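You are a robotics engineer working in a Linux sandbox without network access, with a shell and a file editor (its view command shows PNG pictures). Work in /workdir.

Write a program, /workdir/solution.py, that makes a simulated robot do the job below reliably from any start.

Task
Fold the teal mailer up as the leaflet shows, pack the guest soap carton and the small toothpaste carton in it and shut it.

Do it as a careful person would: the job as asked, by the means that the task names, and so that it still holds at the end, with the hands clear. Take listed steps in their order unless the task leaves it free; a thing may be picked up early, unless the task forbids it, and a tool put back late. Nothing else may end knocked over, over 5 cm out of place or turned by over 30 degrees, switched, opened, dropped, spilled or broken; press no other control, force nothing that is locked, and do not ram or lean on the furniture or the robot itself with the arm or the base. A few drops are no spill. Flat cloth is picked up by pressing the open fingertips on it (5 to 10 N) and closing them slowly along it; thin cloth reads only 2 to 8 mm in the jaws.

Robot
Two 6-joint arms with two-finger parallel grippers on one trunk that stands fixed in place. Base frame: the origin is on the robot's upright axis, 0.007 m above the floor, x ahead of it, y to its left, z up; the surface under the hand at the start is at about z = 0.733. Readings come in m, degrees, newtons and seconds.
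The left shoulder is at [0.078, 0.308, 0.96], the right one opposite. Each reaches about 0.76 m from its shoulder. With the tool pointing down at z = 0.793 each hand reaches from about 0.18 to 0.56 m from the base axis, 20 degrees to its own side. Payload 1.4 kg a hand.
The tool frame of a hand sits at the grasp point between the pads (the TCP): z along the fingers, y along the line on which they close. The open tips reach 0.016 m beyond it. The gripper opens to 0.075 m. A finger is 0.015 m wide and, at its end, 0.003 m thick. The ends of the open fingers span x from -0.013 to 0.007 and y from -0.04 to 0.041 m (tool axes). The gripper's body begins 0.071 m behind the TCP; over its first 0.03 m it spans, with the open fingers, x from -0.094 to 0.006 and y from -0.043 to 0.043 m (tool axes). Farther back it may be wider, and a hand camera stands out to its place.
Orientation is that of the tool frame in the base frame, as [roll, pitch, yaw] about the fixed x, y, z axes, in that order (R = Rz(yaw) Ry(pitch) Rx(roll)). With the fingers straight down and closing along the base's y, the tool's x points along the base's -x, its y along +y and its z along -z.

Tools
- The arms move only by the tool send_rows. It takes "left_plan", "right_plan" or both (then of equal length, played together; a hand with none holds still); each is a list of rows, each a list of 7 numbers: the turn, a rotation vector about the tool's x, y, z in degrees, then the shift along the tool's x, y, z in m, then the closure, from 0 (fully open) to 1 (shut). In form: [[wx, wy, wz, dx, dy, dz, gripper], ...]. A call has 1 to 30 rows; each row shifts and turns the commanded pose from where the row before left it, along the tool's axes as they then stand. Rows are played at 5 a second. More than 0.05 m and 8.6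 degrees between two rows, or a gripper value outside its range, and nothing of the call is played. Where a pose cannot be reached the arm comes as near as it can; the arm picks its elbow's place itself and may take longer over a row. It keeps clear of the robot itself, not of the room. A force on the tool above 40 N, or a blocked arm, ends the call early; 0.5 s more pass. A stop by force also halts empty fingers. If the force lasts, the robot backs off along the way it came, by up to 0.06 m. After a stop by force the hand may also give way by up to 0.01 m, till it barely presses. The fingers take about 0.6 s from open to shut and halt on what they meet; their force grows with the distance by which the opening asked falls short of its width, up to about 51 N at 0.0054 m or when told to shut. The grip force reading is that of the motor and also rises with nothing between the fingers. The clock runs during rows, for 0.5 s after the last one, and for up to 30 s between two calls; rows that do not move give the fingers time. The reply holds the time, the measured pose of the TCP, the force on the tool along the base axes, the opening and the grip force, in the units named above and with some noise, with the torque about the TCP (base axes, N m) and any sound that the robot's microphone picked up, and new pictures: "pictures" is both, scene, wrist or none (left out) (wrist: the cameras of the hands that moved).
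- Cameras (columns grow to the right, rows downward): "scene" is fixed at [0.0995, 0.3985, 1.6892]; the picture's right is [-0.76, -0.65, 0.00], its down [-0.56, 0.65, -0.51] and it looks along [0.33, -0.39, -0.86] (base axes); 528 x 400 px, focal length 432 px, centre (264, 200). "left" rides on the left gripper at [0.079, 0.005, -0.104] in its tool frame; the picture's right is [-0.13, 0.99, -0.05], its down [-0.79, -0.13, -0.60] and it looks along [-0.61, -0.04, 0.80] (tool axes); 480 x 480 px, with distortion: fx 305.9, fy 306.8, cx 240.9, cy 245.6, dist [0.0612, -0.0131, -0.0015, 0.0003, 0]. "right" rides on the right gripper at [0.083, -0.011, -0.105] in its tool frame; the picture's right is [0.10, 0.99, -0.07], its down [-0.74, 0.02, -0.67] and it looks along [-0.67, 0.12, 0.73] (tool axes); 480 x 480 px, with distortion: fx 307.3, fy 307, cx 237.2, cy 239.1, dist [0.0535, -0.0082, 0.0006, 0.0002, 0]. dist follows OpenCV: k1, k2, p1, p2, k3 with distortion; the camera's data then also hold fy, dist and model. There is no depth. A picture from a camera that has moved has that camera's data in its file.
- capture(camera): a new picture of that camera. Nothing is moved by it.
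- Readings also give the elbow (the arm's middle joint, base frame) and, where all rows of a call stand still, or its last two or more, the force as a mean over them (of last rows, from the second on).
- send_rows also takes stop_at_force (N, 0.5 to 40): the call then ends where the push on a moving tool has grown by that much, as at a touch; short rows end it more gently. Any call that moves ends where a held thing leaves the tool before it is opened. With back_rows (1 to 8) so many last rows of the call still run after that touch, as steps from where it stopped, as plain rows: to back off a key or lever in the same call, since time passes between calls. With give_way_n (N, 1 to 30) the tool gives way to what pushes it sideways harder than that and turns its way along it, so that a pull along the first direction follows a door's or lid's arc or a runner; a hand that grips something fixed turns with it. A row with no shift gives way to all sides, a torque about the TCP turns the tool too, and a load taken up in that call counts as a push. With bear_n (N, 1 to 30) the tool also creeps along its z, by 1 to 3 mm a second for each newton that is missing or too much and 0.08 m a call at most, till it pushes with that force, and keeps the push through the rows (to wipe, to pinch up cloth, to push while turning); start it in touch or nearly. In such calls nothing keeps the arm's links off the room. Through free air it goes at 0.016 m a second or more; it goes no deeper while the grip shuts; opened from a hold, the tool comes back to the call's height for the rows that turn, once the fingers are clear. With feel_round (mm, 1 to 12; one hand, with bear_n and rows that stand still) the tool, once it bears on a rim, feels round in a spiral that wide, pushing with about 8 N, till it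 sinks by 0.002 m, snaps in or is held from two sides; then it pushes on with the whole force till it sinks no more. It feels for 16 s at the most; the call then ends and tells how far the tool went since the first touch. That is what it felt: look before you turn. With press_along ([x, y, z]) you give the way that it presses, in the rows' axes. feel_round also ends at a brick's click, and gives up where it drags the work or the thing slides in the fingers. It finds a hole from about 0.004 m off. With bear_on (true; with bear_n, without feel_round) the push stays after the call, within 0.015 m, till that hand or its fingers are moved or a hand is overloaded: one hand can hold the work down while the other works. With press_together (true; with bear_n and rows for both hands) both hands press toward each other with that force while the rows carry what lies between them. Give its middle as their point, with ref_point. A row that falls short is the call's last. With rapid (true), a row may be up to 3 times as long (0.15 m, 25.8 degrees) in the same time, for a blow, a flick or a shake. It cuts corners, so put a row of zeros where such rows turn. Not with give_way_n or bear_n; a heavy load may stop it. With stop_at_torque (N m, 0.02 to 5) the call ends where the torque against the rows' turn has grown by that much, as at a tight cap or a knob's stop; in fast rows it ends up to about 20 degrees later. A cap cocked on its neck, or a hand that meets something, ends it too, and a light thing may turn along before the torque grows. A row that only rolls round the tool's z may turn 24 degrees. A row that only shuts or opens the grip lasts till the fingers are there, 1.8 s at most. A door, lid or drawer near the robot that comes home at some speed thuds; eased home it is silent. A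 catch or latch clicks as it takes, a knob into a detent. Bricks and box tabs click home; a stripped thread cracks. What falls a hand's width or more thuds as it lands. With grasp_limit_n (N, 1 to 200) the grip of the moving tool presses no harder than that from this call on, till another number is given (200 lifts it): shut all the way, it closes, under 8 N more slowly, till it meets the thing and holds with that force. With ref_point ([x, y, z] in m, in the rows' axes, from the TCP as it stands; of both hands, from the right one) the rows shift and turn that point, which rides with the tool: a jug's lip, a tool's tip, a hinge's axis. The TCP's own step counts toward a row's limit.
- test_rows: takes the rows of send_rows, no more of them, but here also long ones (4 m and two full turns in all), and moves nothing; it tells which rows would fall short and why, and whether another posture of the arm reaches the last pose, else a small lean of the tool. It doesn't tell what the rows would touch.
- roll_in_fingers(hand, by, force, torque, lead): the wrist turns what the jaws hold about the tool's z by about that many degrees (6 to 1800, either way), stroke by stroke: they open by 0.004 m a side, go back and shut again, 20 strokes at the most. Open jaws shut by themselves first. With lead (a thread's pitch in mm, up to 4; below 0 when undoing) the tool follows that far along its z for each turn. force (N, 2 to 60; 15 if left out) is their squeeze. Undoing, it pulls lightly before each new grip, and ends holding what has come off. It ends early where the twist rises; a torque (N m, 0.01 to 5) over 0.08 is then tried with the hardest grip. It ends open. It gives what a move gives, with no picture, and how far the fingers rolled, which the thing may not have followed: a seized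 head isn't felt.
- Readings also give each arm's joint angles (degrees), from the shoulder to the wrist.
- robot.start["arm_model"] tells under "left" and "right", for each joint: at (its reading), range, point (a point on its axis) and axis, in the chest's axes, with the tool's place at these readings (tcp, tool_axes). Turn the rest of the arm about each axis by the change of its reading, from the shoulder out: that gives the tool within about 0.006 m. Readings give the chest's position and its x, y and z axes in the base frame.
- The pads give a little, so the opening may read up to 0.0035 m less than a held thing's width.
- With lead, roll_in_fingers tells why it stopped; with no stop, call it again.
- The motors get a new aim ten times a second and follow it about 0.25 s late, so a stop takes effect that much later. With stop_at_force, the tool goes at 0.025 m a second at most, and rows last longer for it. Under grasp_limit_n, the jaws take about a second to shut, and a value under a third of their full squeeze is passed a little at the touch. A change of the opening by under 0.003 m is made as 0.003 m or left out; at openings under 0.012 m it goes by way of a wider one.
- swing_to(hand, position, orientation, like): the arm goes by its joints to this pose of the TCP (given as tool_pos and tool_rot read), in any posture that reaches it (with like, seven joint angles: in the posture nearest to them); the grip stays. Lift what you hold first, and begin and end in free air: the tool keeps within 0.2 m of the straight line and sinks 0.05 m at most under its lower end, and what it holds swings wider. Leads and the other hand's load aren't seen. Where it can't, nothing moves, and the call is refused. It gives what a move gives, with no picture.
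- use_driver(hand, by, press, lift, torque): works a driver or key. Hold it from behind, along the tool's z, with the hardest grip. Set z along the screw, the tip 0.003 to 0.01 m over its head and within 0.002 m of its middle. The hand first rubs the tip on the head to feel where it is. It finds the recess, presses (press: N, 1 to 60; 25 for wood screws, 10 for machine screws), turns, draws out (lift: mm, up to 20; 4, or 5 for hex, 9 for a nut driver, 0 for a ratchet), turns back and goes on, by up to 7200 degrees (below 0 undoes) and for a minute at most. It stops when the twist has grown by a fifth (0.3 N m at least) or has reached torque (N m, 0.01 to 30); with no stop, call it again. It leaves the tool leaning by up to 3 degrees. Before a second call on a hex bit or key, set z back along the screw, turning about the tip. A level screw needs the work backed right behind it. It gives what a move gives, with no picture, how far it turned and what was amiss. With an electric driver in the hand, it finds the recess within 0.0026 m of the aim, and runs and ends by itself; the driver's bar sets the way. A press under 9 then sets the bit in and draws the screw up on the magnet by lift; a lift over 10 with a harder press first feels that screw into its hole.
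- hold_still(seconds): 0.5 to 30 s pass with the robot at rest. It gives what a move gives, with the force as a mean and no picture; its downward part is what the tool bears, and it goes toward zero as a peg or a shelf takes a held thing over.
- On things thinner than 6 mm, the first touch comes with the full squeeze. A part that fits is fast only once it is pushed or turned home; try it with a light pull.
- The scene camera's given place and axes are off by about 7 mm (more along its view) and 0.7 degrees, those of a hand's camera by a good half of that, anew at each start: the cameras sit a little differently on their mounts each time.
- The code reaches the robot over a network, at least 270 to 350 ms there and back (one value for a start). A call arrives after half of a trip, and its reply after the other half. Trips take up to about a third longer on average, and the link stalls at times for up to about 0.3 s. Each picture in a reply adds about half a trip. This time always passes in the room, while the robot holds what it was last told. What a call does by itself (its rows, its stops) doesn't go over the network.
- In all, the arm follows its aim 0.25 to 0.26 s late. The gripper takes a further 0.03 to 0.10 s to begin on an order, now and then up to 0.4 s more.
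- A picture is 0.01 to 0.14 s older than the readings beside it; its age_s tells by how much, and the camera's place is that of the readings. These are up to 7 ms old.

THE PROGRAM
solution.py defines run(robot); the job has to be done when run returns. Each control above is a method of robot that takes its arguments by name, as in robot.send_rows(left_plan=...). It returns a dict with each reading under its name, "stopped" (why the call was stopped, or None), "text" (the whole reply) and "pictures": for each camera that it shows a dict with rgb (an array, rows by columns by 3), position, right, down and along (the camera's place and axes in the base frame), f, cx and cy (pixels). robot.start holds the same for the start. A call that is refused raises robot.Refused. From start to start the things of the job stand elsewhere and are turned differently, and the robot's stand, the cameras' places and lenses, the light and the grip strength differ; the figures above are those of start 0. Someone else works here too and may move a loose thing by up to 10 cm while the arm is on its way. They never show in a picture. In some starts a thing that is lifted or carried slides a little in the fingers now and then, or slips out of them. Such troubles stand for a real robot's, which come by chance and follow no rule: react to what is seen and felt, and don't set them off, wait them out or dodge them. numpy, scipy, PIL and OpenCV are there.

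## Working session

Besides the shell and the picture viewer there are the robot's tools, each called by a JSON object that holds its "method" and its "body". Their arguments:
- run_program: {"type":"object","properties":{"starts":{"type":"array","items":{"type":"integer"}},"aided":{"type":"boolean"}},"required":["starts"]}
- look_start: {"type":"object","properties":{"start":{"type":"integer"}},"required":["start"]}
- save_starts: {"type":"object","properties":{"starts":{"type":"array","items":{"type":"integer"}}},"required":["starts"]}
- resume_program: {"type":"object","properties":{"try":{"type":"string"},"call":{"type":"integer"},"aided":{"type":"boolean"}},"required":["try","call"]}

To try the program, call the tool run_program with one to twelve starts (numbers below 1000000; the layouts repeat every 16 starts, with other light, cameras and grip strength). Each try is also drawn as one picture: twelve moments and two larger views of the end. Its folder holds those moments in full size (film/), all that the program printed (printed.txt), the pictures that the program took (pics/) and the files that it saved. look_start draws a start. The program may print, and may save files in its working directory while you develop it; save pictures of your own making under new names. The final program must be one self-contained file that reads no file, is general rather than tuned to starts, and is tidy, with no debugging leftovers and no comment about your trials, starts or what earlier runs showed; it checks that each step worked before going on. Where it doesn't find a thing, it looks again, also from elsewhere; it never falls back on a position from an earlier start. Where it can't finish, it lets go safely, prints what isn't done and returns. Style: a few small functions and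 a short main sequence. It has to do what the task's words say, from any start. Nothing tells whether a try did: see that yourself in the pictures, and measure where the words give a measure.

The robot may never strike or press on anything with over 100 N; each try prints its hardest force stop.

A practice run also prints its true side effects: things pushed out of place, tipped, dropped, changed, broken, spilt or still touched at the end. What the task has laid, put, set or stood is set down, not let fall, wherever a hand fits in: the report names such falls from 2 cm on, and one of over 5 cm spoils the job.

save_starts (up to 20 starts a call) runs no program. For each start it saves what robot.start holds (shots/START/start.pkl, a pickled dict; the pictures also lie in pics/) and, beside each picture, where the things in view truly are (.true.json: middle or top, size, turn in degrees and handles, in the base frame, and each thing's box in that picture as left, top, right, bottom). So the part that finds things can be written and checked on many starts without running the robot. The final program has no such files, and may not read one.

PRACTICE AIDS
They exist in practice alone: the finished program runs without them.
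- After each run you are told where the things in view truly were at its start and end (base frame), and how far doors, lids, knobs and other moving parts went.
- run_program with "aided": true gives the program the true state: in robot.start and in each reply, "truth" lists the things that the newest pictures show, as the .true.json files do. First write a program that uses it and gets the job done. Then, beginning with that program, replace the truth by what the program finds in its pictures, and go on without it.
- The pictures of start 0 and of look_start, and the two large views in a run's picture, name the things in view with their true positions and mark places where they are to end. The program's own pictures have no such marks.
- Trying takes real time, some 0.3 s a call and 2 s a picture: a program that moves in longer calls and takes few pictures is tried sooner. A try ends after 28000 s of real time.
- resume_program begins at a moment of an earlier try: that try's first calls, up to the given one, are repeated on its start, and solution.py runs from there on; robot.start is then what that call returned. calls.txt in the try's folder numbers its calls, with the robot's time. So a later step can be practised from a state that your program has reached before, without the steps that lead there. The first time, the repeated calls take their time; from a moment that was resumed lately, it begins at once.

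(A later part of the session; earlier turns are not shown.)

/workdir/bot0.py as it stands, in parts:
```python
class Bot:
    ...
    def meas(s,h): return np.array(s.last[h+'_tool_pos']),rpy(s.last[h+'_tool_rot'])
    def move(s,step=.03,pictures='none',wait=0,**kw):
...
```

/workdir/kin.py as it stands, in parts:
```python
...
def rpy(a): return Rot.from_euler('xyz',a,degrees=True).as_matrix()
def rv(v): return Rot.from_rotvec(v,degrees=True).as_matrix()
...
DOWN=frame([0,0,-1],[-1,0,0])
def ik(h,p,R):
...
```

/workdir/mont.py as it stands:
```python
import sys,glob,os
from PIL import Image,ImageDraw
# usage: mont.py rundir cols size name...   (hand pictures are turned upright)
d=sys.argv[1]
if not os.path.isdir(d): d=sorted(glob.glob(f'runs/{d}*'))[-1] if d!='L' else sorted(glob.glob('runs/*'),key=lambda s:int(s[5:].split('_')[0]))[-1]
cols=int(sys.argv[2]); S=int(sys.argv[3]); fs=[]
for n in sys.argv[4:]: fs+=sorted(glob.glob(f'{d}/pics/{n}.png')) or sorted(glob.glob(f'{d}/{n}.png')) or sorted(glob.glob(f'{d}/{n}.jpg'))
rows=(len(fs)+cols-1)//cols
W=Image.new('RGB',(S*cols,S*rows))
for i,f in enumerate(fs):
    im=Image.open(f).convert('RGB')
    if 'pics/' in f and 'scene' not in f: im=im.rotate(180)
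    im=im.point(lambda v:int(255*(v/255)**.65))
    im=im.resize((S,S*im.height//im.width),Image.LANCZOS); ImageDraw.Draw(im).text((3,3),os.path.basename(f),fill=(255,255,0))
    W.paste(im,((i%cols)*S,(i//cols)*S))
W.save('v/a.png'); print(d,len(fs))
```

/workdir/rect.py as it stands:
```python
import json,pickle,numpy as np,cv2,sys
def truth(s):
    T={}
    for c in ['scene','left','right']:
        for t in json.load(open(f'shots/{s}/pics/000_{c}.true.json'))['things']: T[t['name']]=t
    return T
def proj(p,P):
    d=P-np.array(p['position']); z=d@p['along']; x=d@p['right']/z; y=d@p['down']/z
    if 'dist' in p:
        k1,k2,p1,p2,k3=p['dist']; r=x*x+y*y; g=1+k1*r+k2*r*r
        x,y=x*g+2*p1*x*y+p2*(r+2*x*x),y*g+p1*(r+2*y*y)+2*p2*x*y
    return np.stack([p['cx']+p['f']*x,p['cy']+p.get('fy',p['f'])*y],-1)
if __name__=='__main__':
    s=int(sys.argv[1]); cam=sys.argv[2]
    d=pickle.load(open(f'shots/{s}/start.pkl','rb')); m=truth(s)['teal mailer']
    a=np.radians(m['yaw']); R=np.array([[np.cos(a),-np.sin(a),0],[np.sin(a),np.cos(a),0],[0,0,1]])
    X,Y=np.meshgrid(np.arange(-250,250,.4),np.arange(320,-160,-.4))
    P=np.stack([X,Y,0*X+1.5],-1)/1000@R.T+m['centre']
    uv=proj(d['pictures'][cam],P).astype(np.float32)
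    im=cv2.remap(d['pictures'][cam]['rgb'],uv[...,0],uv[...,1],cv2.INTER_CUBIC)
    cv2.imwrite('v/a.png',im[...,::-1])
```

{"method": "run_program", "body": {"starts": [13], "aided": true}}

```text
start 13: the program ran to its end; ended at 76 s after 28 calls; force stops 0; side effects: none; picture: runs/004_start13/film.png
truly, at the start (base frame, m): teal mailer middle [0.405, -0.054, 0.738], turned -95.0 degrees; guest soap carton middle [0.573, 0.145, 0.746], turned 154.0 degrees; teal mailer inside top [0.409, -0.055, 0.74], turned -95.0 degrees; small toothpaste carton middle [0.376, -0.484, 0.746], turned -82.0 degrees; teal mailer right inner wall middle [0.387, -0.248, 0.738], turned to 0.0 degrees (shut 90.0, open 0.0); teal mailer right front ear middle [0.308, -0.161, 0.738], turned to -0.0 degrees (shut 90.0, open 0.0); teal mailer right wall top middle [0.39, -0.214, 0.738], turned to 0.0 degrees (shut 90.0, open 0.0); teal mailer right outer wall middle [0.393, -0.179, 0.738], turned to -0.0 degrees (shut 90.0, open 0.0); teal mailer right back ear middle [0.48, -0.177, 0.738], turned to 0.0 degrees (shut 90.0, open 0.0); teal mailer front wall middle [0.317, -0.046, 0.738], turned to 0.0 degrees (shut 90.0, open 0.0); teal mailer back wall middle [0.493, -0.063, 0.738], turned to -0.0 degrees (shut 90.0, open 0.0); teal mailer right lid wing middle [0.569, -0.175, 0.738], turned to 0.0 degrees (shut 90.0, open 0.0); teal mailer left front ear middle [0.329, 0.068, 0.738], turned to -0.0 degrees (shut 90.0, open 0.0); teal mailer lid middle [0.579, -0.071, 0.738], turned to -0.0 degrees (shut 90.0, open 0.0); teal mailer left inner wall middle [0.423, 0.139, 0.738], turned to 0.0 degrees (shut 90.0, open 0.0); teal mailer left outer wall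 middle [0.416, 0.07, 0.738], turned to -0.0 degrees (shut 90.0, open 0.0)
truly, at the end (base frame, m): teal mailer middle [0.405, -0.054, 0.738], turned -95.0 degrees; guest soap carton middle [0.573, 0.145, 0.746], turned 154.0 degrees; teal mailer inside top [0.409, -0.055, 0.74], turned -95.0 degrees; small toothpaste carton middle [0.376, -0.484, 0.746], turned -82.0 degrees; teal mailer right inner wall middle [0.387, -0.248, 0.738], turned to 0.0 degrees (shut 90.0, open 0.0); teal mailer right wall top middle [0.39, -0.214, 0.738], turned to 0.0 degrees (shut 90.0, open 0.0); teal mailer right outer wall middle [0.393, -0.179, 0.738], turned to -0.0 degrees (shut 90.0, open 0.0); teal mailer right front ear middle [0.308, -0.161, 0.738], turned to -0.0 degrees (shut 90.0, open 0.0); teal mailer right back ear middle [0.48, -0.177, 0.738], turned to 0.0 degrees (shut 90.0, open 0.0); teal mailer left inner wall middle [0.423, 0.139, 0.738], turned to 0.0 degrees (shut 90.0, open 0.0); teal mailer left wall top middle [0.42, 0.105, 0.738], turned to 0.0 degrees (shut 90.0, open 0.0); teal mailer right lid wing middle [0.569, -0.175, 0.738], turned to 0.0 degrees (shut 90.0, open 0.0); teal mailer left front ear middle [0.329, 0.068, 0.738], turned to -0.0 degrees (shut 90.0, open 0.0); teal mailer left outer wall middle [0.416, 0.07, 0.738], turned to -0.0 degrees (shut 90.0, open 0.0); teal mailer front wall middle [0.317, -0.046, 0.738], turned to 0.0 degrees (shut 90.0, open 0.0); teal mailer back wall middle [0.493, -0.063, 0.738], turned to -0.0 degrees (shut 90.0, open 0.0)
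truly, parts that move: teal mailer right inner wall turns from 90 (shut) to 0 (open) degrees: 0 at the start, 0 to 0 on the way, 0 at the end; teal mailer right front ear turns from 90 (shut) to 0 (open) degrees: -0 at the start, -0 to -0 on the way, -0 at the end; teal mailer right wall top turns from 90 (shut) to 0 (open) degrees: 0 at the start, 0 to 0 on the way, 0 at the end; teal mailer right outer wall turns from 90 (shut) to 0 (open) degrees: -0 at the start, -0 to -0 on the way, -0 at the end; teal mailer right back ear turns from 90 (shut) to 0 (open) degrees: 0 at the start, 0 to 0 on the way, 0 at the end; teal mailer front wall turns from 90 (shut) to 0 (open) degrees: 0 at the start, 0 to 0 on the way, 0 at the end; teal mailer back wall turns from 90 (shut) to 0 (open) degrees: -0 at the start, -0 to -0 on the way, -0 at the end; teal mailer right lid wing turns from 90 (shut) to 0 (open) degrees: 0 at the start, 0 to 0 on the way, 0 at the end
.6] None
19.9 1.4s left cmd [0.41 0.03 0.93] err [-2.4  2.9  9.7] [-0.8 -0.6 -1.1] F [-0.1, 1.3, 1.9] None
22.2 2.0s left cmd [0.41 0.03 0.93] err [ 0.9  1.7 10.8] [-0.9 -0.9 -0.4] F [0.3, 1.6, 0.7] None
22.2 2.0s right cmd [ 0.41 -0.1   0.89] err [ 1.4 -3.2 -7.7] [-1.   0.8 -0.7] F [3.4, 2.9, -0.3] None
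26.1 2.0s left cmd [0.35 0.35 0.95] err [ 0.  -0.9 -1. ] [-1.  -1.3 -1.5] F [-3.3, -0.4, -1.7] None
28.2 1.5s right cmd [ 0.4  -0.2   0.86] err [-0.8 -0.6 -5.4] [-0.8  0.9 -0.5] F [3.2, 1.1, 0.4] None
30.3 1.5s right cmd [ 0.4  -0.25  0.8 ] err [2.9 0.9 7. ] [-0.2 -0.9 -0.3] F [-0.4, 0.7, 1.5] None
33.5 2.3s right cmd [ 0.3  -0.15  0.82] err [ 3.5  0.2 -4.7] [-0.3  0.4  0.6] F [3.1, 1.7, -1.3] None
35.8 1.8s right cmd [ 0.3 -0.1  0.9] err [-2.8 -4.  -7.4] [-0.7  1.1  0.6] F [0.0, -1.3, -2.9] None
38.4 1.9s right cmd [ 0.45 -0.15  0.85] err [-0.3  0.8  5.2] [-0.  -0.8 -0.4] F [-5.3, -0.8, 0.0] None
41.0 2.1s right cmd [ 0.5  -0.15  0.82] err [ 0.8 -3.2  6. ] [-0.1 -0.6 -0.9] F [-6.5, -2.6, 0.0] None
43.2 1.9s right cmd [ 0.4  -0.17  0.82] err [-2.1 -1.3 -4.7] [-1.   1.1 -0.4] F [2.8, 1.5, -0.5] None
46.0 2.1s right cmd [ 0.4  -0.17  0.82] err [ 0.  -0.1  2.8] [ 1.2 -0.3  0.1] F [-4.8, -2.6, 0.9] None
49.5 2.4s right cmd [ 0.38 -0.15  0.82] err [-1.6 -0.4 -5.4] [-0.6  1.2  0.9] F [2.5, 1.8, 0.0] None
52.3 1.4s right cmd [ 0.35 -0.35  0.95] err [-0.2  1.5 -9.7] [-0.6  1.  -1.7] F [0.1, 0.4, -2.1] None
56.0 2.5s left cmd [0.4  0.1  0.86] err [-4.4  3.4  3.9] [-0.5  0.3  0.7] F [-3.1, 2.0, -0.7] None
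58.1 1.6s left cmd [0.4  0.15 0.8 ] err [ 1.1 -1.4  8.3] [-0.9 -0.5  0.3] F [0.2, -0.6, 1.7] None
61.2 2.1s left cmd [0.3  0.05 0.82] err [-3.   5.3 -8.3] [ 0.3  1.3 -0.5] F [1.0, -0.3, -1.5] None
63.4 1.7s left cmd [0.3 0.  0.9] err [ -2.1   6.1 -11. ] [ 0.7  1.5 -0.3] F [-0.2, 0.1, -1.2] None
66.2 1.9s left cmd [0.45 0.05 0.85] err [-2.4 -0.1  7.2] [-0.7 -0.6  0.4] F [-6.4, 3.4, -0.7] None
UNREACHABLE left [0.5, 0.05, 0.82] (array([-30.8245,  79.2562,  13.7608,  86.983 ,  -0.    ,  14.1755]), np.float64(-10.90012129101009))
69.0 2.0s left cmd [0.4  0.07 0.82] err [-1.3  7.7 -7.9] [1.1 1.3 1.4] F [2.7, -2.2, -1.7] None
UNREACHABLE left [0.4, 0.06999999999999999, 0.82] (array([-36.1799,  82.1258,  13.7608, 103.8954,  -3.0061,   8.2958]), np.float64(-15.895366798241568))
72.5 2.4s left cmd [0.38 0.05 0.82] err [-0.7  2.3  4.8] [-0.  -0.9 -1.1] F [-4.4, 2.0, 0.4] None
75.7 1.8s left cmd [0.35 0.35 0.95] err [  0.1   1.7 -10. ] [0.5 1.2 1.9] F [-0.2, -0.5, -1.8] None
```

```bash
cd /workdir; head -12 runs/004_start13/printed.txt | cut -c1-170; ls runs/004_start13/pics | grep png | tr '\n' ' '; python3 mont.py 004 2 720 '00[1-9]_left' '001_right' '002_right'
```

```text
1.7 0.9s right cmd [ 0.42 -0.2   0.9 ] err [-2.4 -3.6  1.7] [-0.4 -0.5  0.3] F [-3.3, -0.9, -0.9] None
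UNREACHABLE right [0.66, -0.13, 0.96] (array([17.3431, 66.1978, 13.7608, 67.5704,  9.5177, 14.5657]), np.float64(-20.892793879834727))
4.5 2.0s right cmd [ 0.69 -0.13  0.96] err [-1.  -0.7  8. ] [ 1.3  0.2 -0.2] F [-3.7, -1.9, -0.7] None
7.8 1.7s right cmd [ 0.38 -0.08  0.88] err [ 3.  -2.6 -8.5] [-1.1 -0.   0.6] F [2.7, 1.8, -0.5] None
11.3 2.0s left cmd [0.4  0.15 0.95] err [-6.9  6.4 -3.7] [1.7 2.1 1.7] F [-3.0, -0.2, -0.7] None
13.3 1.8s left cmd [0.41 0.03 0.95] err [-7.2  4.9  2.1] [-0.4  0.4 -1. ] F [-2.9, 1.8, -0.8] None
13.3 1.8s right cmd [ 0.38 -0.05  0.88] err [ 1.4 -4.1  3.6] [ 0.2 -1.   0.4] F [-4.5, -3.8, -0.8] None
15.1 1.0s left cmd [0.41 0.1  0.95] err [ 7.8  1.4 -6.1] [1.  0.1 1.3] F [3.8, -0.7, -0.6] None
15.1 1.0s right cmd [ 0.4  -0.1   0.88] err [ 0.3  0.  -2.4] [-0.7  0.5 -0.8] F [3.5, 0.8, -0.1] None
18.4 1.8s right cmd [ 0.41 -0.1   0.89] err [-0.3 -3.7 -7.4] [-1.1  0.9 -2.3] F [4.3, 2.2, 0.6] None
19.9 1.4s left cmd [0.41 0.03 0.93] err [-2.4  2.9  9.7] [-0.8 -0.6 -1.1] F [-0.1, 1.3, 1.9] None
22.2 2.0s left cmd [0.41 0.03 0.93] err [ 0.9  1.7 10.8] [-0.9 -0.9 -0.4] F [0.3, 1.6, 0.7] None
000_left.png 000_right.png 000_scene.png 002_right.png 006_left.png 006_right.png 011_left.png 012_left.png 012_right.png 015_right.png 016_right.png 017_right.png 019_right.png 020_right.png 021_right.png 023_right.png 024_right.png 026_right.png 029_left.png 030_left.png 032_left.png 033_left.png 035_left.png 036_left.png 038_left.png runs/004_start13 2
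```

View /workdir/v/a.png

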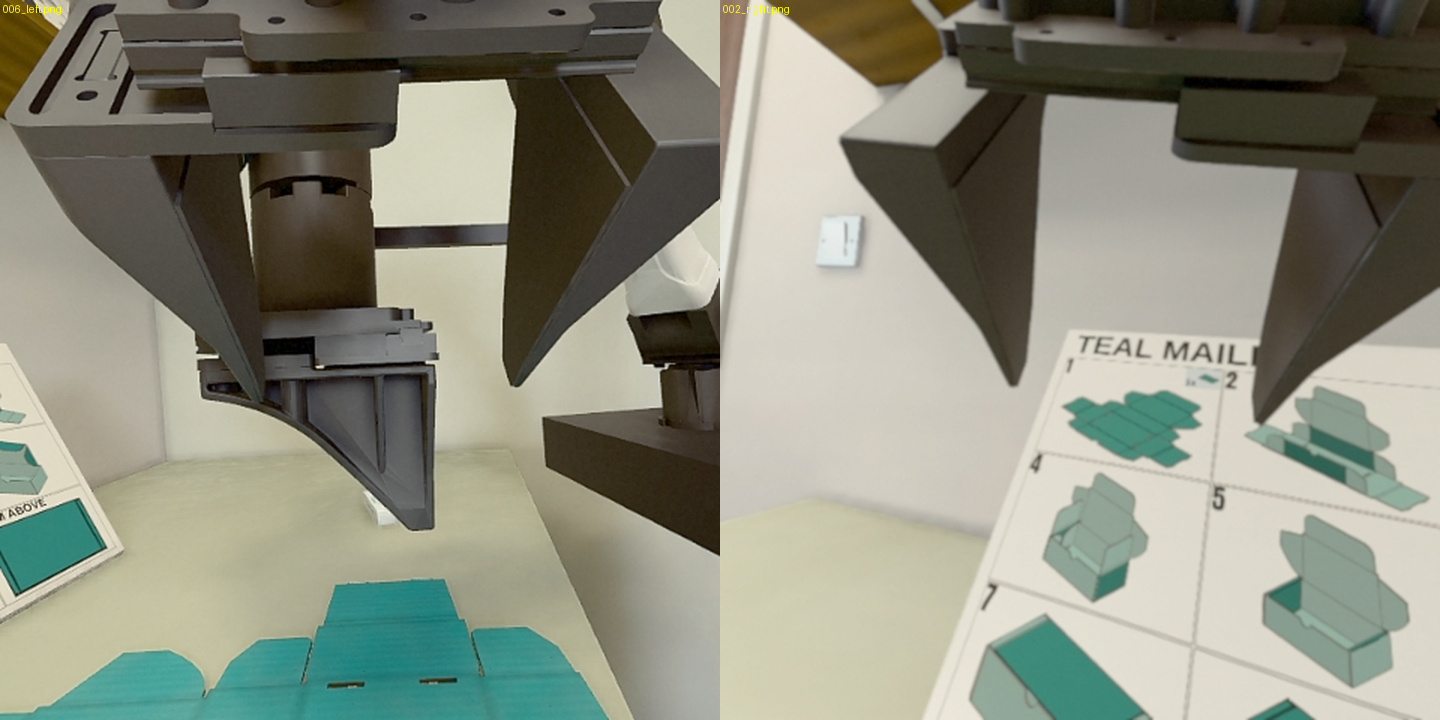

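```bash
cd /workdir; cat > t1.py <<'E'
import pickle
from kin import *
from rect import proj
L=pickle.load(open('runs/004_start13/log.pkl','rb'))
ims=[]
for tag,ax in(('side',0),('front',1)):
    r=[r for t,r in L if t==tag][0]
    p,R=np.array(r['right_tool_pos']),rpy(r['right_tool_rot'])
    A,Z=np.meshgrid(np.arange(-110,30,.2) if ax==0 else np.arange(-70,70,.2),np.arange(-130,40,.2))
    P=np.stack([A,0*A+.012,Z],-1) if ax==0 else np.stack([0*A+6,A,Z],-1)
    uv=proj(r['pictures']['left'],P/1000@R.T+p).astype(np.float32)
    im=cv2.remap(r['pictures']['left']['rgb'],uv[...,0],uv[...,1],cv2.INTER_CUBIC)
    im=(255*(im/255.)**.6).astype(np.uint8); im[::50,::3]=(255,0,0); im[::3,::50]=(255,0,0)
    ims.append(im)
cv2.imwrite('v/a.png',np.hstack(ims)[...,::-1])
E
python3 t1.py
```

```text
(no output)
```

View /workdir/v/a.png

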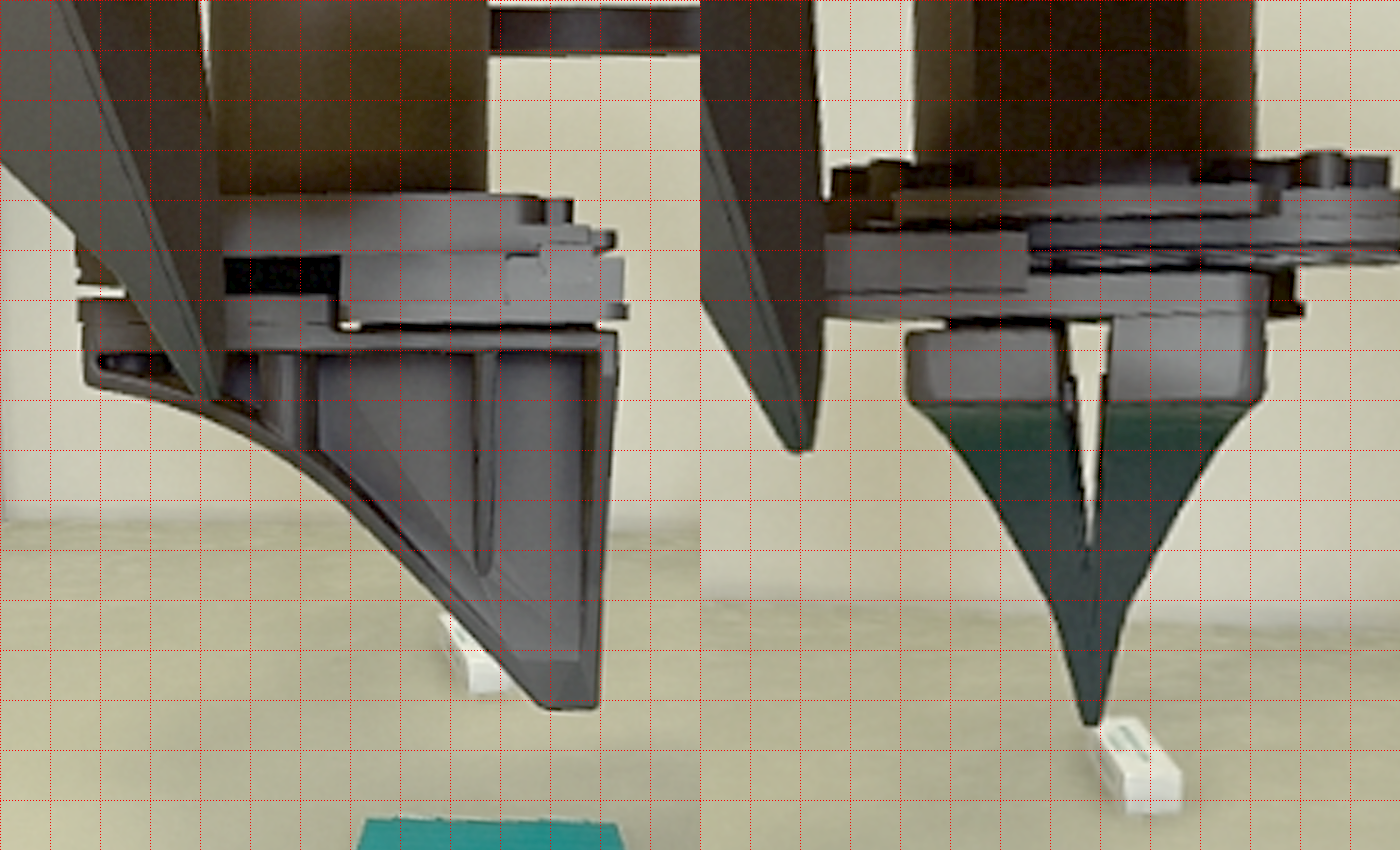

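```bash
cd /workdir; cat > model.py <<'E'
def mirror(pts): return [(-x,y) for x,y in pts[::-1]]
def both(pts): return pts+mirror(pts)
PANELS={
 'floor':(None,None,None,both([(93,-56.6),(93,56.6)])),
 'front':('floor',(0,-56.6),(-1,0),both([(3.5,-109.7),(7.8,-113.5),(9,-118),(89.7,-118),(89.7,-56.6)])),
 'back':('floor',(0,56.6),(1,0),both([(89.7,56.6),(89.7,119.9)])),
 'lid':('back',(0,119.9),(1,0),both([(82.3,119.9),(82.3,229.5)])),
 'flap':('lid',(0,229.5),(1,0),both([(78,229.5),(78,268),(75.6,277),(69,283.6),(60,286)])),
}
for side,f,s in(('R',list,1),('L',mirror,-1)):
    for n,par,x,pts in[('outer','floor',93,[(93,-56.6),(156.3,-56.6),(156.3,56.6),(93,56.6)]),
        ('top','outer'+side,156.3,[(156.3,-53.5),(163,-53.5),(163,53.5),(156.3,53.5)]),
        ('inner','top'+side,163,[(163,-53.5),(225,-50.5),(225,50.5),(163,53.5)]),
        ('fear','front',89.7,[(89.7,-117),(119,-115),(142,-100),(142,-60),(89.7,-60)]),
        ('bear','back',89.7,[(89.7,60),(142,60),(142,100),(119,115),(89.7,117)]),
        ('wing','lid',82.3,[(82.3,123),(96,125),(110,134),(124,149),(137,170),(137,204),(82.3,223)])]:
        PANELS[n+side]=(par,(s*x,0),(0,-s),f(pts))
E
cat > t2.py <<'E'
import pickle,sys
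from kin import *
from rect import proj
from model import *
from scipy.optimize import least_squares
from scipy.ndimage import map_coordinates,gaussian_filter
def outline():
    P=[];N=[]
    polys=[np.array(v[3],np.float32) for v in PANELS.values()]
    for q in polys:
        for a,b in zip(q,np.roll(q,-1,0)):
            L=np.linalg.norm(b-a); n=np.array([b[1]-a[1],a[0]-b[0]])/L
            for t in (np.arange(int(L/4))+.5)/max(1,int(L/4)):
                p=a+(b-a)*t
                if all(cv2.pointPolygonTest(k,tuple(map(float,p+n*d)),False)<0 for k in polys for d in(1,6)): P.append(p);N.append(n)
    return np.c_[P,np.zeros(len(P))]/1000,np.c_[N,np.zeros(len(P))]
P0,N0=outline()
def moved(pic,x,c):
    R=rv(x[:3]); q=dict(pic)
    for k in('right','down','along'): q[k]=R@pic[k]
    q['position']=R@(pic['position']-c)+c+x[3:]/1000
    return q
def fit(pic,c,Rm,pm):
    P=P0@Rm.T+pm;N=N0@Rm.T
    rgb=pic['rgb'].astype(float); red=gaussian_filter(rgb[...,0],.7); teal=gaussian_filter((rgb[...,1]-rgb[...,0])/(rgb[...,1]+rgb[...,0]+20),1)
    x=np.zeros(6)
    for rng in(40,30,20,10,6,4,4):
        q=moved(pic,x,c)
        Q=P.copy(); Q[:,2]+=np.where(((q['position']-P)*N).sum(1)>0,-.0015,.0015)
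        u=proj(q,Q); t=proj(q,Q+np.cross([0,0,1],N)*.001)-u; t/=np.linalg.norm(t,axis=1)[:,None]; n=np.c_[-t[:,1],t[:,0]]
        s=np.arange(-rng-4,rng+4.1,.25); S=u[:,None]+n[:,None]*s[:,None]
        r=map_coordinates(red,[S[...,1],S[...,0]],order=1,cval=np.nan); tl=map_coordinates(teal,[S[...,1],S[...,0]],order=1)
        g=(r[:,20:-12]-r[:,12:-20])*(tl[:,:-32]>.2)*(tl[:,32:]<.1)*(r[:,32:]>90); g=np.nan_to_num(g)
        k=g.argmax(1); ok=(g.max(1)>25)&((Q-q['position'])@q['along']>.03); tgt=u+n*s[16:-16][k][:,None]
        f=lambda x:np.r_[((proj(moved(pic,x,c),Q[ok])-tgt[ok])*n[ok]).sum(1),x[:3]/4,x[3:]/5]
        o=least_squares(f,x,loss='cauchy',f_scale=max(.7,rng/6)); x=o.x
    return x,ok.sum(),np.median(abs(o.fun)),moved(pic,x,c),(Q[ok],tgt[ok],n[ok],np.where(ok)[0])
if __name__=='__main__':
  L=pickle.load(open('runs/004_start13/log.pkl','rb'))
  Rm=rv([0,0,-95.4]);pm=np.array([.405,-.0543,.7382])
  X,Y=np.meshgrid(np.arange(0,240,.2),np.arange(300,-130,-.2)); acc=[]; out=[]
  for tag,r in L:
    if tag!='cal': continue
    for h,pic in r['pictures'].items():
        x,n,e,q,obs=fit(pic,np.array(r[h+'_tool_pos']),Rm,pm)
        R=rpy(r[h+'_tool_rot'])
        print(h,r[h+'_tool_pos'],np.round(r[h+'_joint angles']),'|',x.round(1),'tool',(x[:3]@R).round(1),(x[3:]@R).round(1),n,round(e,2))
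        out.append((h,r,x,obs))
        for sg in(1,-1):
            W=np.stack([X*sg,Y,0*X+1.5],-1)/1000@Rm.T+pm
            uv=proj(q,W).astype(np.float32)
            im=cv2.remap(pic['rgb'],uv[...,0],uv[...,1],cv2.INTER_CUBIC).astype(np.float32)
            w=(cv2.erode((im[...,1]>70).astype(np.uint8)|cv2.morphologyEx((im[...,1]>70).astype(np.uint8),cv2.MORPH_CLOSE,np.ones((25,25))),np.ones((25,25))))/np.linalg.norm(W-q['position'],axis=-1)**6
            acc=[im*w[...,None],w] if not acc else [acc[0]+im*w[...,None],acc[1]+w]
  im=(acc[0]/(acc[1][...,None]+1e-9)).astype(np.uint8)
  for v in PANELS.values(): cv2.polylines(im,[np.int32([(x*5,(300-y)*5) for x,y in v[3]])],True,(255,0,0))
  cv2.imwrite('v/a.png',np.hstack([im[:1075,:800],im[1075:]])[...,::-1]); pickle.dump(out,open('cal13.pkl','wb'))
E
python3 t2.py
```

```text
right [0.3992, -0.2006, 0.8546] [ 23.  28.   0. 100.  54.  90. -66.] | [ 0.4 -0.5 -1.4 -2.8  2.2 -9.3] tool [ 0.5 -0.5  1.4] [-2.3  2.7  9.3] 190 0.26
right [0.4029, -0.2491, 0.807] [ 16.  28.   0. 110.  40.  90. -74.] | [ 0.6 -0.5 -1.3 -2.3  2.4 -7.9] tool [ 0.5 -0.6  1.4] [-2.4  2.5  7.8] 113 0.25
right [0.3035, -0.1498, 0.8153] [ 32.  24.   0. 115.  41.  90.   1.] | [  0.3  -0.9  -1.6   3.2   4.8 -10.8] tool [ 0.2 -0.9  1.6] [-5.3  2.5 10.7] 142 0.3
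right [0.2972, -0.104, 0.8926] [ 35.  20.   0. 102.  60.  90.  34.] | [ 0.2 -0.7 -1.5  2.8  0.4 -9.3] tool [-0.2 -0.7  1.5] [-2.9  0.4  9.2] 322 0.49
right [0.4497, -0.1492, 0.8552] [19. 46.  0. 69. 64. 90. 20.] | [ 0.4 -1.  -1.3  1.5  1.4 -8.2] tool [-0.4 -1.   1.3] [-1.3  1.4  8.2] 178 0.28
right [0.5008, -0.1532, 0.826] [ 21.  61.   0.  47.  71.  90. -23.] | [ 0.2 -0.6 -1.9  0.2 -0.  -7.3] tool [ 0.3 -0.6  1.9] [-0.  -0.1  7.3] 129 0.24
right [0.3979, -0.1713, 0.8153] [ 18.  18.   0. 126.  10.  78. -24.] | [ 0.8 -0.2 -0.8  1.1  3.1 -5.4] tool [ 0.  -0.7  0.9] [0.  1.4 6.2] 232 0.27
right [0.4, -0.1701, 0.8228] [ 26.  55.   0.  66.  77.  96. -19.] | [  0.4  -1.6  -1.9  -0.9  -0.1 -11. ] tool [ 0.2 -1.4  2.1] [-2.9  0.4 10.7] 173 0.56
right [0.3784, -0.1504, 0.8146] [ 20.  34.   0. 100.  48.  90.  49.] | [ 0.2 -0.7 -1.2  2.2  0.  -8.4] tool [-0.5 -0.5  1.2] [-2.   1.3  8.3] 144 0.35
left [0.3956, 0.1034, 0.8639] [ 35.  35.   0.  85.  60.  89. -54.] | [ 0.7 -2.5  1.2  3.4  0.6  3.2] tool [-2.5  0.7 -1.1] [ 0.5  3.4 -3.2] 186 0.27
left [0.4011, 0.1486, 0.8083] [ 30.  35.   0.  99.  45.  90. -60.] | [ 0.1 -1.8  0.5  4.7  1.2  4.5] tool [-1.8  0.1 -0.4] [ 1.1  4.7 -4.4] 100 0.28
left [0.297, 0.0553, 0.8117] [44. 35.  0. 99. 47. 89. 13.] | [ 0.8 -2.3  1.4  1.8  1.3  2.2] tool [-1.8 -1.5 -1.4] [-0.8  2.  -2.2] 134 0.3
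left [0.2979, 0.0061, 0.889] [46. 34.  0. 82. 66. 90. 46.] | [ 0.8 -2.5  1.2 -0.2 -1.   0.1] tool [-0.8 -2.5 -1.2] [ 0.2 -1.  -0.1] 219 0.29
left [0.4476, 0.0499, 0.8572] [30. 57.  0. 47. 74. 90. 30.] | [ 1.2 -2.3  1.1 -3.4 -0.3  2.3] tool [-1.2 -2.4 -1.1] [ 3.4 -0.3 -2.3] 146 0.29
left [0.3987, 0.0777, 0.8121] [ 32.  25.   0. 116.  11.  84. -10.] | [ 0.5 -1.7  1.8 -0.1  6.1  3.3] tool [-2.2 -0.9 -0.9] [ 2.2  4.4 -4.9] 188 0.2
left [0.3793, 0.0523, 0.8248] [32. 39.  0. 87. 52. 90. 62.] | [ 1.6 -2.7  0.8 -3.5 -1.2  0.7] tool [-0.1 -3.1 -0.8] [ 3.6  0.6 -0.7] 116 0.27
```

View /workdir/v/a.png

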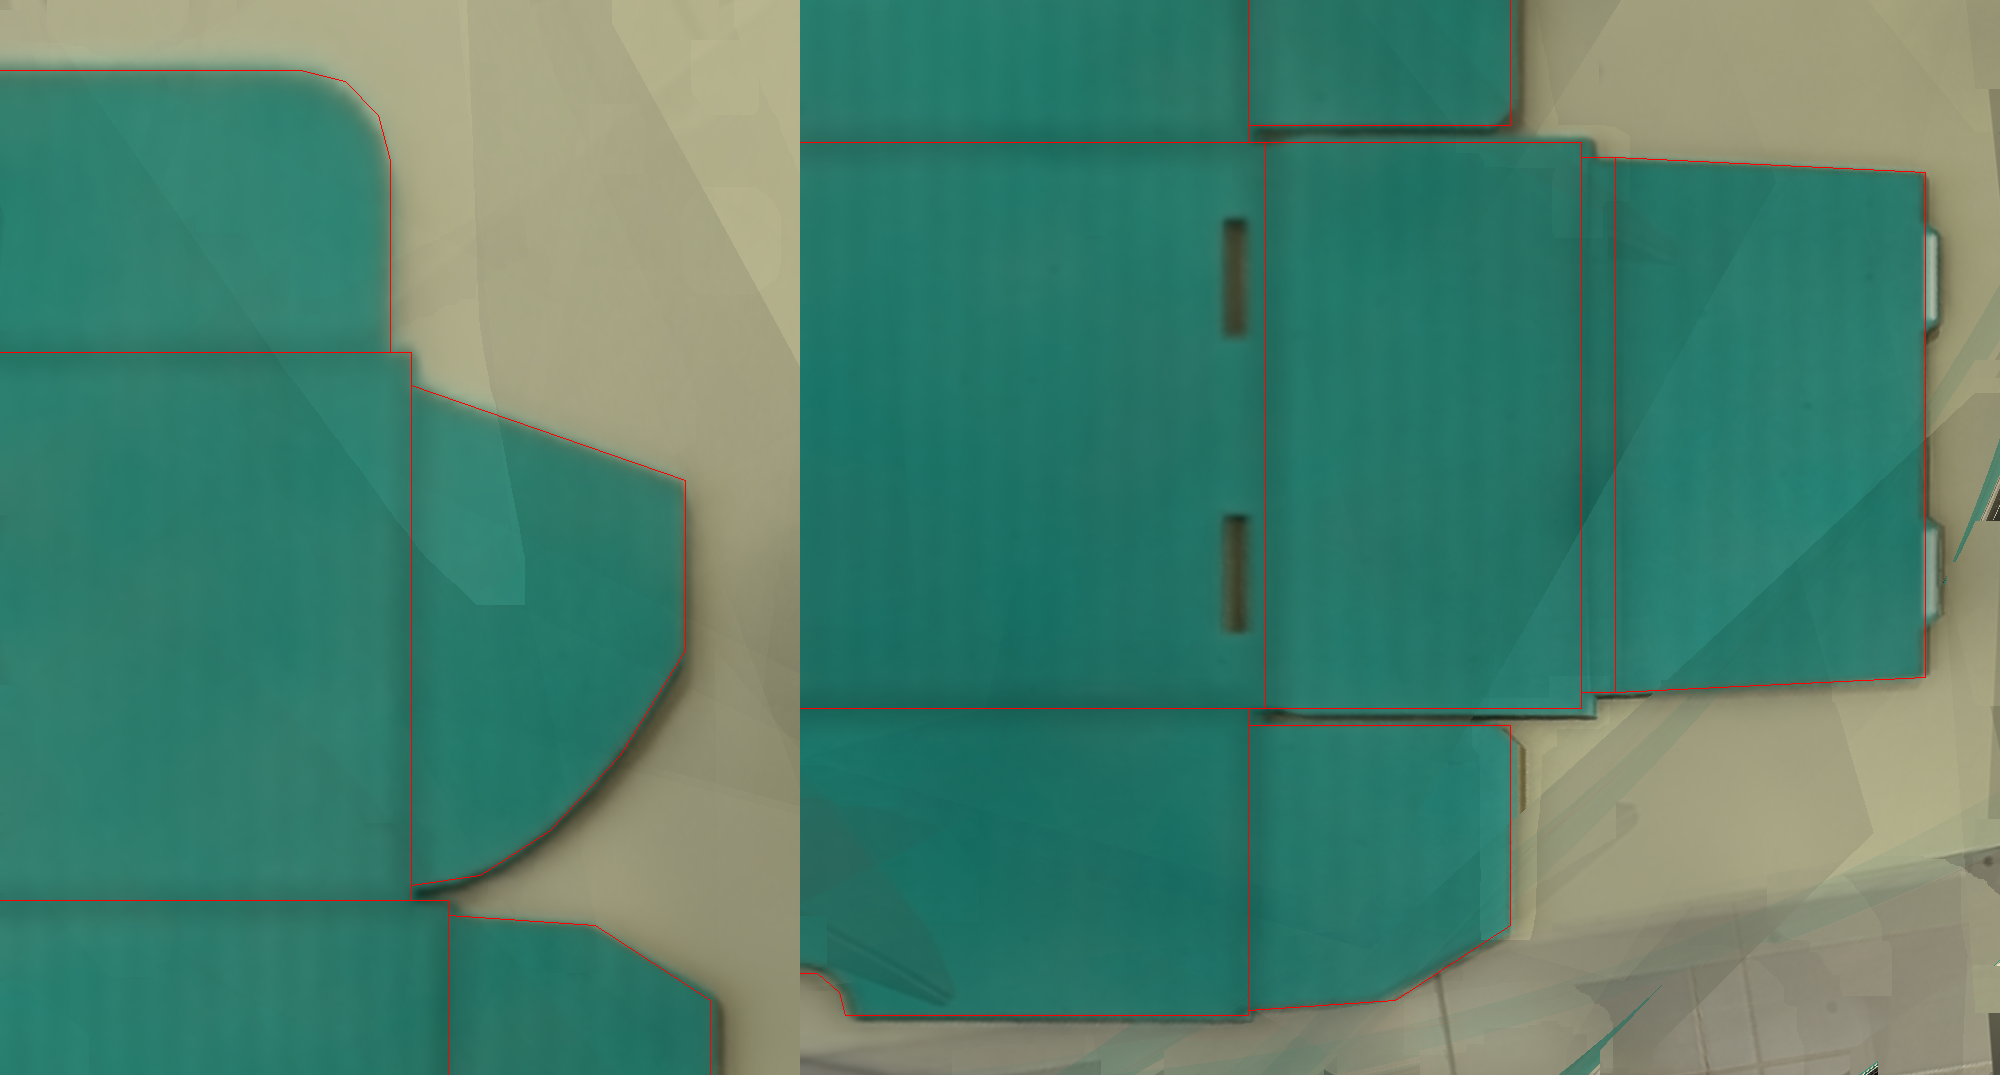

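```bash
cd /workdir; cat >> kin.py <<'E'
def fk(h,q):
    a,j2,j4,j5,side,roll=np.radians(q); f=j2+j4-np.arctan2(.06,.245); pitch=j2+j4+j5; L2=np.hypot(.245,.06)
    r=.02+.264*np.sin(j2)+L2*np.sin(f)+.074*np.sin(pitch); z=.264*np.cos(j2)+L2*np.cos(f)+.074*np.cos(pitch)
    R=Rot.from_euler('ZYX',[a,pitch,side]).as_matrix()@rv([0,0,q[5]])
    return np.array([.06+r*np.cos(a),(.3 if h=='left' else -.3)+r*np.sin(a),.96+z])+R@[.044,0,.1663],R
E
cat > e3.py <<'E'
def run(robot):
    b=Bot(robot)
    rng=np.random.default_rng(0); D=[]
    b.move(right=([.38,-.25,.88],DOWN,0),left=([.38,.25,.88],DOWN,0))
    q0={h:ik(h,*b.cmd[h])[0] for h in b.cmd}; d={h:np.zeros(6) for h in q0}
    for i in range(70):
        for h in q0: d[h]=np.clip(d[h]*.9+rng.normal(size=6)*(2.5 if i%3==0 else .7),-5,5)
        b.move(**{h:(*fk(h,q0[h]+d[h]),0) for h in q0},step=.01 if i%2 else .003)
        D.append([[q0[h]+d[h],ik(h,*b.meas(h))[0],np.r_[b.last[h+'_force'],b.last[h+'_ft_torque']]] for h in q0])
    np.save('d.npy',D); print(' '*3000)
E
cat kin.py bot0.py e3.py > solution.py
```

```text
(no output)
```

{"method": "run_program", "body": {"starts": [13,8]}}

```text
start 13: the program ran to its end; ended at 121 s after 71 calls; force stops 0; side effects: none; picture: runs/005_start13/film.png
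truly, at the start (base frame, m): teal mailer middle [0.405, -0.054, 0.738], turned -95.0 degrees; guest soap carton middle [0.573, 0.145, 0.746], turned 154.0 degrees; teal mailer inside top [0.409, -0.055, 0.74], turned -95.0 degrees; small toothpaste carton middle [0.376, -0.484, 0.746], turned -82.0 degrees; teal mailer right inner wall middle [0.387, -0.248, 0.738], turned to 0.0 degrees (shut 90.0, open 0.0); teal mailer right front ear middle [0.308, -0.161, 0.738], turned to -0.0 degrees (shut 90.0, open 0.0); teal mailer right wall top middle [0.39, -0.214, 0.738], turned to 0.0 degrees (shut 90.0, open 0.0); teal mailer right outer wall middle [0.393, -0.179, 0.738], turned to -0.0 degrees (shut 90.0, open 0.0); teal mailer right back ear middle [0.48, -0.177, 0.738], turned to 0.0 degrees (shut 90.0, open 0.0); teal mailer front wall middle [0.317, -0.046, 0.738], turned to 0.0 degrees (shut 90.0, open 0.0); teal mailer back wall middle [0.493, -0.063, 0.738], turned to -0.0 degrees (shut 90.0, open 0.0); teal mailer right lid wing middle [0.569, -0.175, 0.738], turned to 0.0 degrees (shut 90.0, open 0.0); teal mailer left front ear middle [0.329, 0.068, 0.738], turned to -0.0 degrees (shut 90.0, open 0.0); teal mailer lid middle [0.579, -0.071, 0.738], turned to -0.0 degrees (shut 90.0, open 0.0); teal mailer left inner wall middle [0.423, 0.139, 0.738], turned to 0.0 degrees (shut 90.0, open 0.0); teal mailer left outer wall middle [0.416, 0.07, 0.738], turned to -0.0 degrees (shut 90.0, open 0.0)
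truly, at the end (base frame, m): teal mailer middle [0.405, -0.054, 0.738], turned -95.0 degrees; guest soap carton middle [0.573, 0.145, 0.746], turned 154.0 degrees; teal mailer inside top [0.409, -0.055, 0.74], turned -95.0 degrees; small toothpaste carton middle [0.376, -0.484, 0.746], turned -82.0 degrees; teal mailer right inner wall middle [0.387, -0.248, 0.738], turned to 0.0 degrees (shut 90.0, open 0.0); teal mailer right wall top middle [0.39, -0.214, 0.738], turned to 0.0 degrees (shut 90.0, open 0.0); teal mailer right outer wall middle [0.393, -0.179, 0.738], turned to -0.0 degrees (shut 90.0, open 0.0); teal mailer right front ear middle [0.308, -0.161, 0.738], turned to -0.0 degrees (shut 90.0, open 0.0); teal mailer right back ear middle [0.48, -0.177, 0.738], turned to 0.0 degrees (shut 90.0, open 0.0); teal mailer right lid wing middle [0.569, -0.175, 0.738], turned to 0.0 degrees (shut 90.0, open 0.0); teal mailer front wall middle [0.317, -0.046, 0.738], turned to 0.0 degrees (shut 90.0, open 0.0); teal mailer left back ear middle [0.502, 0.052, 0.738], turned to 0.0 degrees (shut 90.0, open 0.0); teal mailer back wall middle [0.493, -0.063, 0.738], turned to -0.0 degrees (shut 90.0, open 0.0); teal mailer lid middle [0.579, -0.071, 0.738], turned to -0.0 degrees (shut 90.0, open 0.0); teal mailer left lid wing middle [0.589, 0.034, 0.738], turned to 0.0 degrees (shut 90.0, open 0.0); teal mailer tuck flap middle [0.661, -0.078, 0.738], turned to -0.0 degrees (shut 90.0, open 0.0)
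truly, parts that move: teal mailer right inner wall turns from 90 (shut) to 0 (open) degrees: 0 at the start, 0 to 0 on the way, 0 at the end; teal mailer right front ear turns from 90 (shut) to 0 (open) degrees: -0 at the start, -0 to -0 on the way, -0 at the end; teal mailer right wall top turns from 90 (shut) to 0 (open) degrees: 0 at the start, 0 to 0 on the way, 0 at the end; teal mailer right outer wall turns from 90 (shut) to 0 (open) degrees: -0 at the start, -0 to -0 on the way, -0 at the end; teal mailer right back ear turns from 90 (shut) to 0 (open) degrees: 0 at the start, 0 to 0 on the way, 0 at the end; teal mailer front wall turns from 90 (shut) to 0 (open) degrees: 0 at the start, 0 to 0 on the way, 0 at the end; teal mailer back wall turns from 90 (shut) to 0 (open) degrees: -0 at the start, -0 to -0 on the way, -0 at the end; teal mailer right lid wing turns from 90 (shut) to 0 (open) degrees: 0 at the start, 0 to 0 on the way, 0 at the end

start 8: the program ran to its end; ended at 119 s after 71 calls; force stops 0; side effects: none; picture: runs/005_start8/film.png
truly, at the start (base frame, m): teal mailer middle [0.43, 0.011, 0.748], turned -99.0 degrees; guest soap carton middle [0.453, 0.277, 0.756], turned 74.0 degrees; teal mailer inside top [0.434, 0.01, 0.75], turned -99.0 degrees; small toothpaste carton middle [0.395, -0.333, 0.756], turned -123.0 degrees; teal mailer right front ear middle [0.326, -0.089, 0.748], turned to -0.0 degrees (shut 90.0, open 0.0); teal mailer front wall middle [0.343, 0.024, 0.748], turned to 0.0 degrees (shut 90.0, open 0.0); teal mailer right outer wall middle [0.41, -0.113, 0.748], turned to -0.0 degrees (shut 90.0, open 0.0); teal mailer right wall top middle [0.404, -0.147, 0.748], turned to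 0.0 degrees (shut 90.0, open 0.0); teal mailer right inner wall middle [0.399, -0.181, 0.748], turned to 0.0 degrees (shut 90.0, open 0.0); teal mailer right back ear middle [0.497, -0.117, 0.748], turned to 0.0 degrees (shut 90.0, open 0.0); teal mailer left front ear middle [0.362, 0.138, 0.748], turned to -0.0 degrees (shut 90.0, open 0.0); teal mailer back wall middle [0.517, -0.003, 0.748], turned to -0.0 degrees (shut 90.0, open 0.0); teal mailer left inner wall middle [0.46, 0.202, 0.748], turned to 0.0 degrees (shut 90.0, open 0.0); teal mailer left outer wall middle [0.449, 0.134, 0.748], turned to -0.0 degrees (shut 90.0, open 0.0); teal mailer left wall top middle [0.455, 0.168, 0.748], turned to 0.0 degrees (shut 90.0, open 0.0); teal mailer right lid wing middle [0.586, -0.121, 0.748], turned to 0.0 degrees (shut 90.0, open 0.0)
truly, at the end (base frame, m): teal mailer middle [0.43, 0.011, 0.748], turned -99.0 degrees; guest soap carton middle [0.453, 0.277, 0.756], turned 74.0 degrees; small toothpaste carton middle [0.395, -0.333, 0.756], turned -123.0 degrees; teal mailer left inner wall middle [0.46, 0.202, 0.748], turned to 0.0 degrees (shut 90.0, open 0.0); teal mailer left front ear middle [0.362, 0.138, 0.748], turned to -0.0 degrees (shut 90.0, open 0.0); teal mailer right inner wall middle [0.399, -0.181, 0.748], turned to 0.0 degrees (shut 90.0, open 0.0); teal mailer left wall top middle [0.455, 0.168, 0.748], turned to 0.0 degrees (shut 90.0, open 0.0); teal mailer right wall top middle [0.404, -0.147, 0.748], turned to 0.0 degrees (shut 90.0, open 0.0); teal mailer left outer wall middle [0.449, 0.134, 0.748], turned to -0.0 degrees (shut 90.0, open 0.0); teal mailer right outer wall middle [0.41, -0.113, 0.748], turned to -0.0 degrees (shut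 90.0, open 0.0); teal mailer right front ear middle [0.326, -0.089, 0.748], turned to -0.0 degrees (shut 90.0, open 0.0); teal mailer right back ear middle [0.497, -0.117, 0.748], turned to 0.0 degrees (shut 90.0, open 0.0); teal mailer left back ear middle [0.533, 0.11, 0.748], turned to 0.0 degrees (shut 90.0, open 0.0); teal mailer right lid wing middle [0.586, -0.121, 0.748], turned to 0.0 degrees (shut 90.0, open 0.0); teal mailer back wall middle [0.517, -0.003, 0.748], turned to -0.0 degrees (shut 90.0, open 0.0); teal mailer left lid wing middle [0.619, 0.087, 0.748], turned to 0.0 degrees (shut 90.0, open 0.0)
truly, parts that move: teal mailer right front ear turns from 90 (shut) to 0 (open) degrees: -0 at the start, -0 to -0 on the way, -0 at the end; teal mailer front wall turns from 90 (shut) to 0 (open) degrees: 0 at the start, 0 to 0 on the way, 0 at the end; teal mailer right outer wall turns from 90 (shut) to 0 (open) degrees: -0 at the start, -0 to -0 on the way, -0 at the end; teal mailer right wall top turns from 90 (shut) to 0 (open) degrees: 0 at the start, 0 to 0 on the way, 0 at the end; teal mailer right inner wall turns from 90 (shut) to 0 (open) degrees: 0 at the start, 0 to 0 on the way, 0 at the end; teal mailer right back ear turns from 90 (shut) to 0 (open) degrees: 0 at the start, 0 to 0 on the way, 0 at the end; teal mailer left front ear turns from 90 (shut) to 0 (open) degrees: -0 at the start, -0 to -0 on the way, -0 at the end; teal mailer back wall turns from 90 (shut) to 0 (open) degrees: -0 at the start, -0 to -0 on the way, -0 at the end
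```

```bash
cd /workdir; cat > plot.py <<'E'
import numpy as np,cv2
def panel(series,xl,yl,title,W=400,H=260,lines=False):
    im=np.full((H,W,3),255,np.uint8)
    f=lambda x,y:(int((x-xl[0])/(xl[1]-xl[0])*W),int(H-(y-yl[0])/(yl[1]-yl[0])*H))
    cv2.line(im,f(xl[0],0),f(xl[1],0),(180,)*3);cv2.line(im,f(0,yl[0]),f(0,yl[1]),(180,)*3);cv2.rectangle(im,(0,0),(W-1,H-1),(0,0,0))
    for (x,y),c in zip(series,[(0,0,255),(255,0,0),(0,160,0),(0,160,200),(160,0,160),(0,0,0)]):
        p=[f(a,b) for a,b in zip(x,y)]
        for q in p: cv2.circle(im,q,2,c,-1)
        if lines: cv2.polylines(im,[np.int32(p)],False,c)
    cv2.putText(im,f'{title} x{xl} y{yl}',(4,14),0,.4,(0,0,0)); return im
E
python3 -c "
from plot import *
np.set_printoptions(precision=2,suppress=True,linewidth=200)
D=[np.load(f'runs/005_start{s}/d.npy')[:,h] for s in(13,8) for h in(0,1)]
P=[panel([(d[1:,0,j]-d[:-1,1,j],d[1:,0,j]-d[1:,1,j]) for d in D],(-5,5),(-2.5,2.5),f'j{j}') for j in range(6)]
cv2.imwrite('v/a.png',np.vstack([np.hstack(P[:3]),np.hstack(P[3:])]))
"
```

```text
(no output)
```

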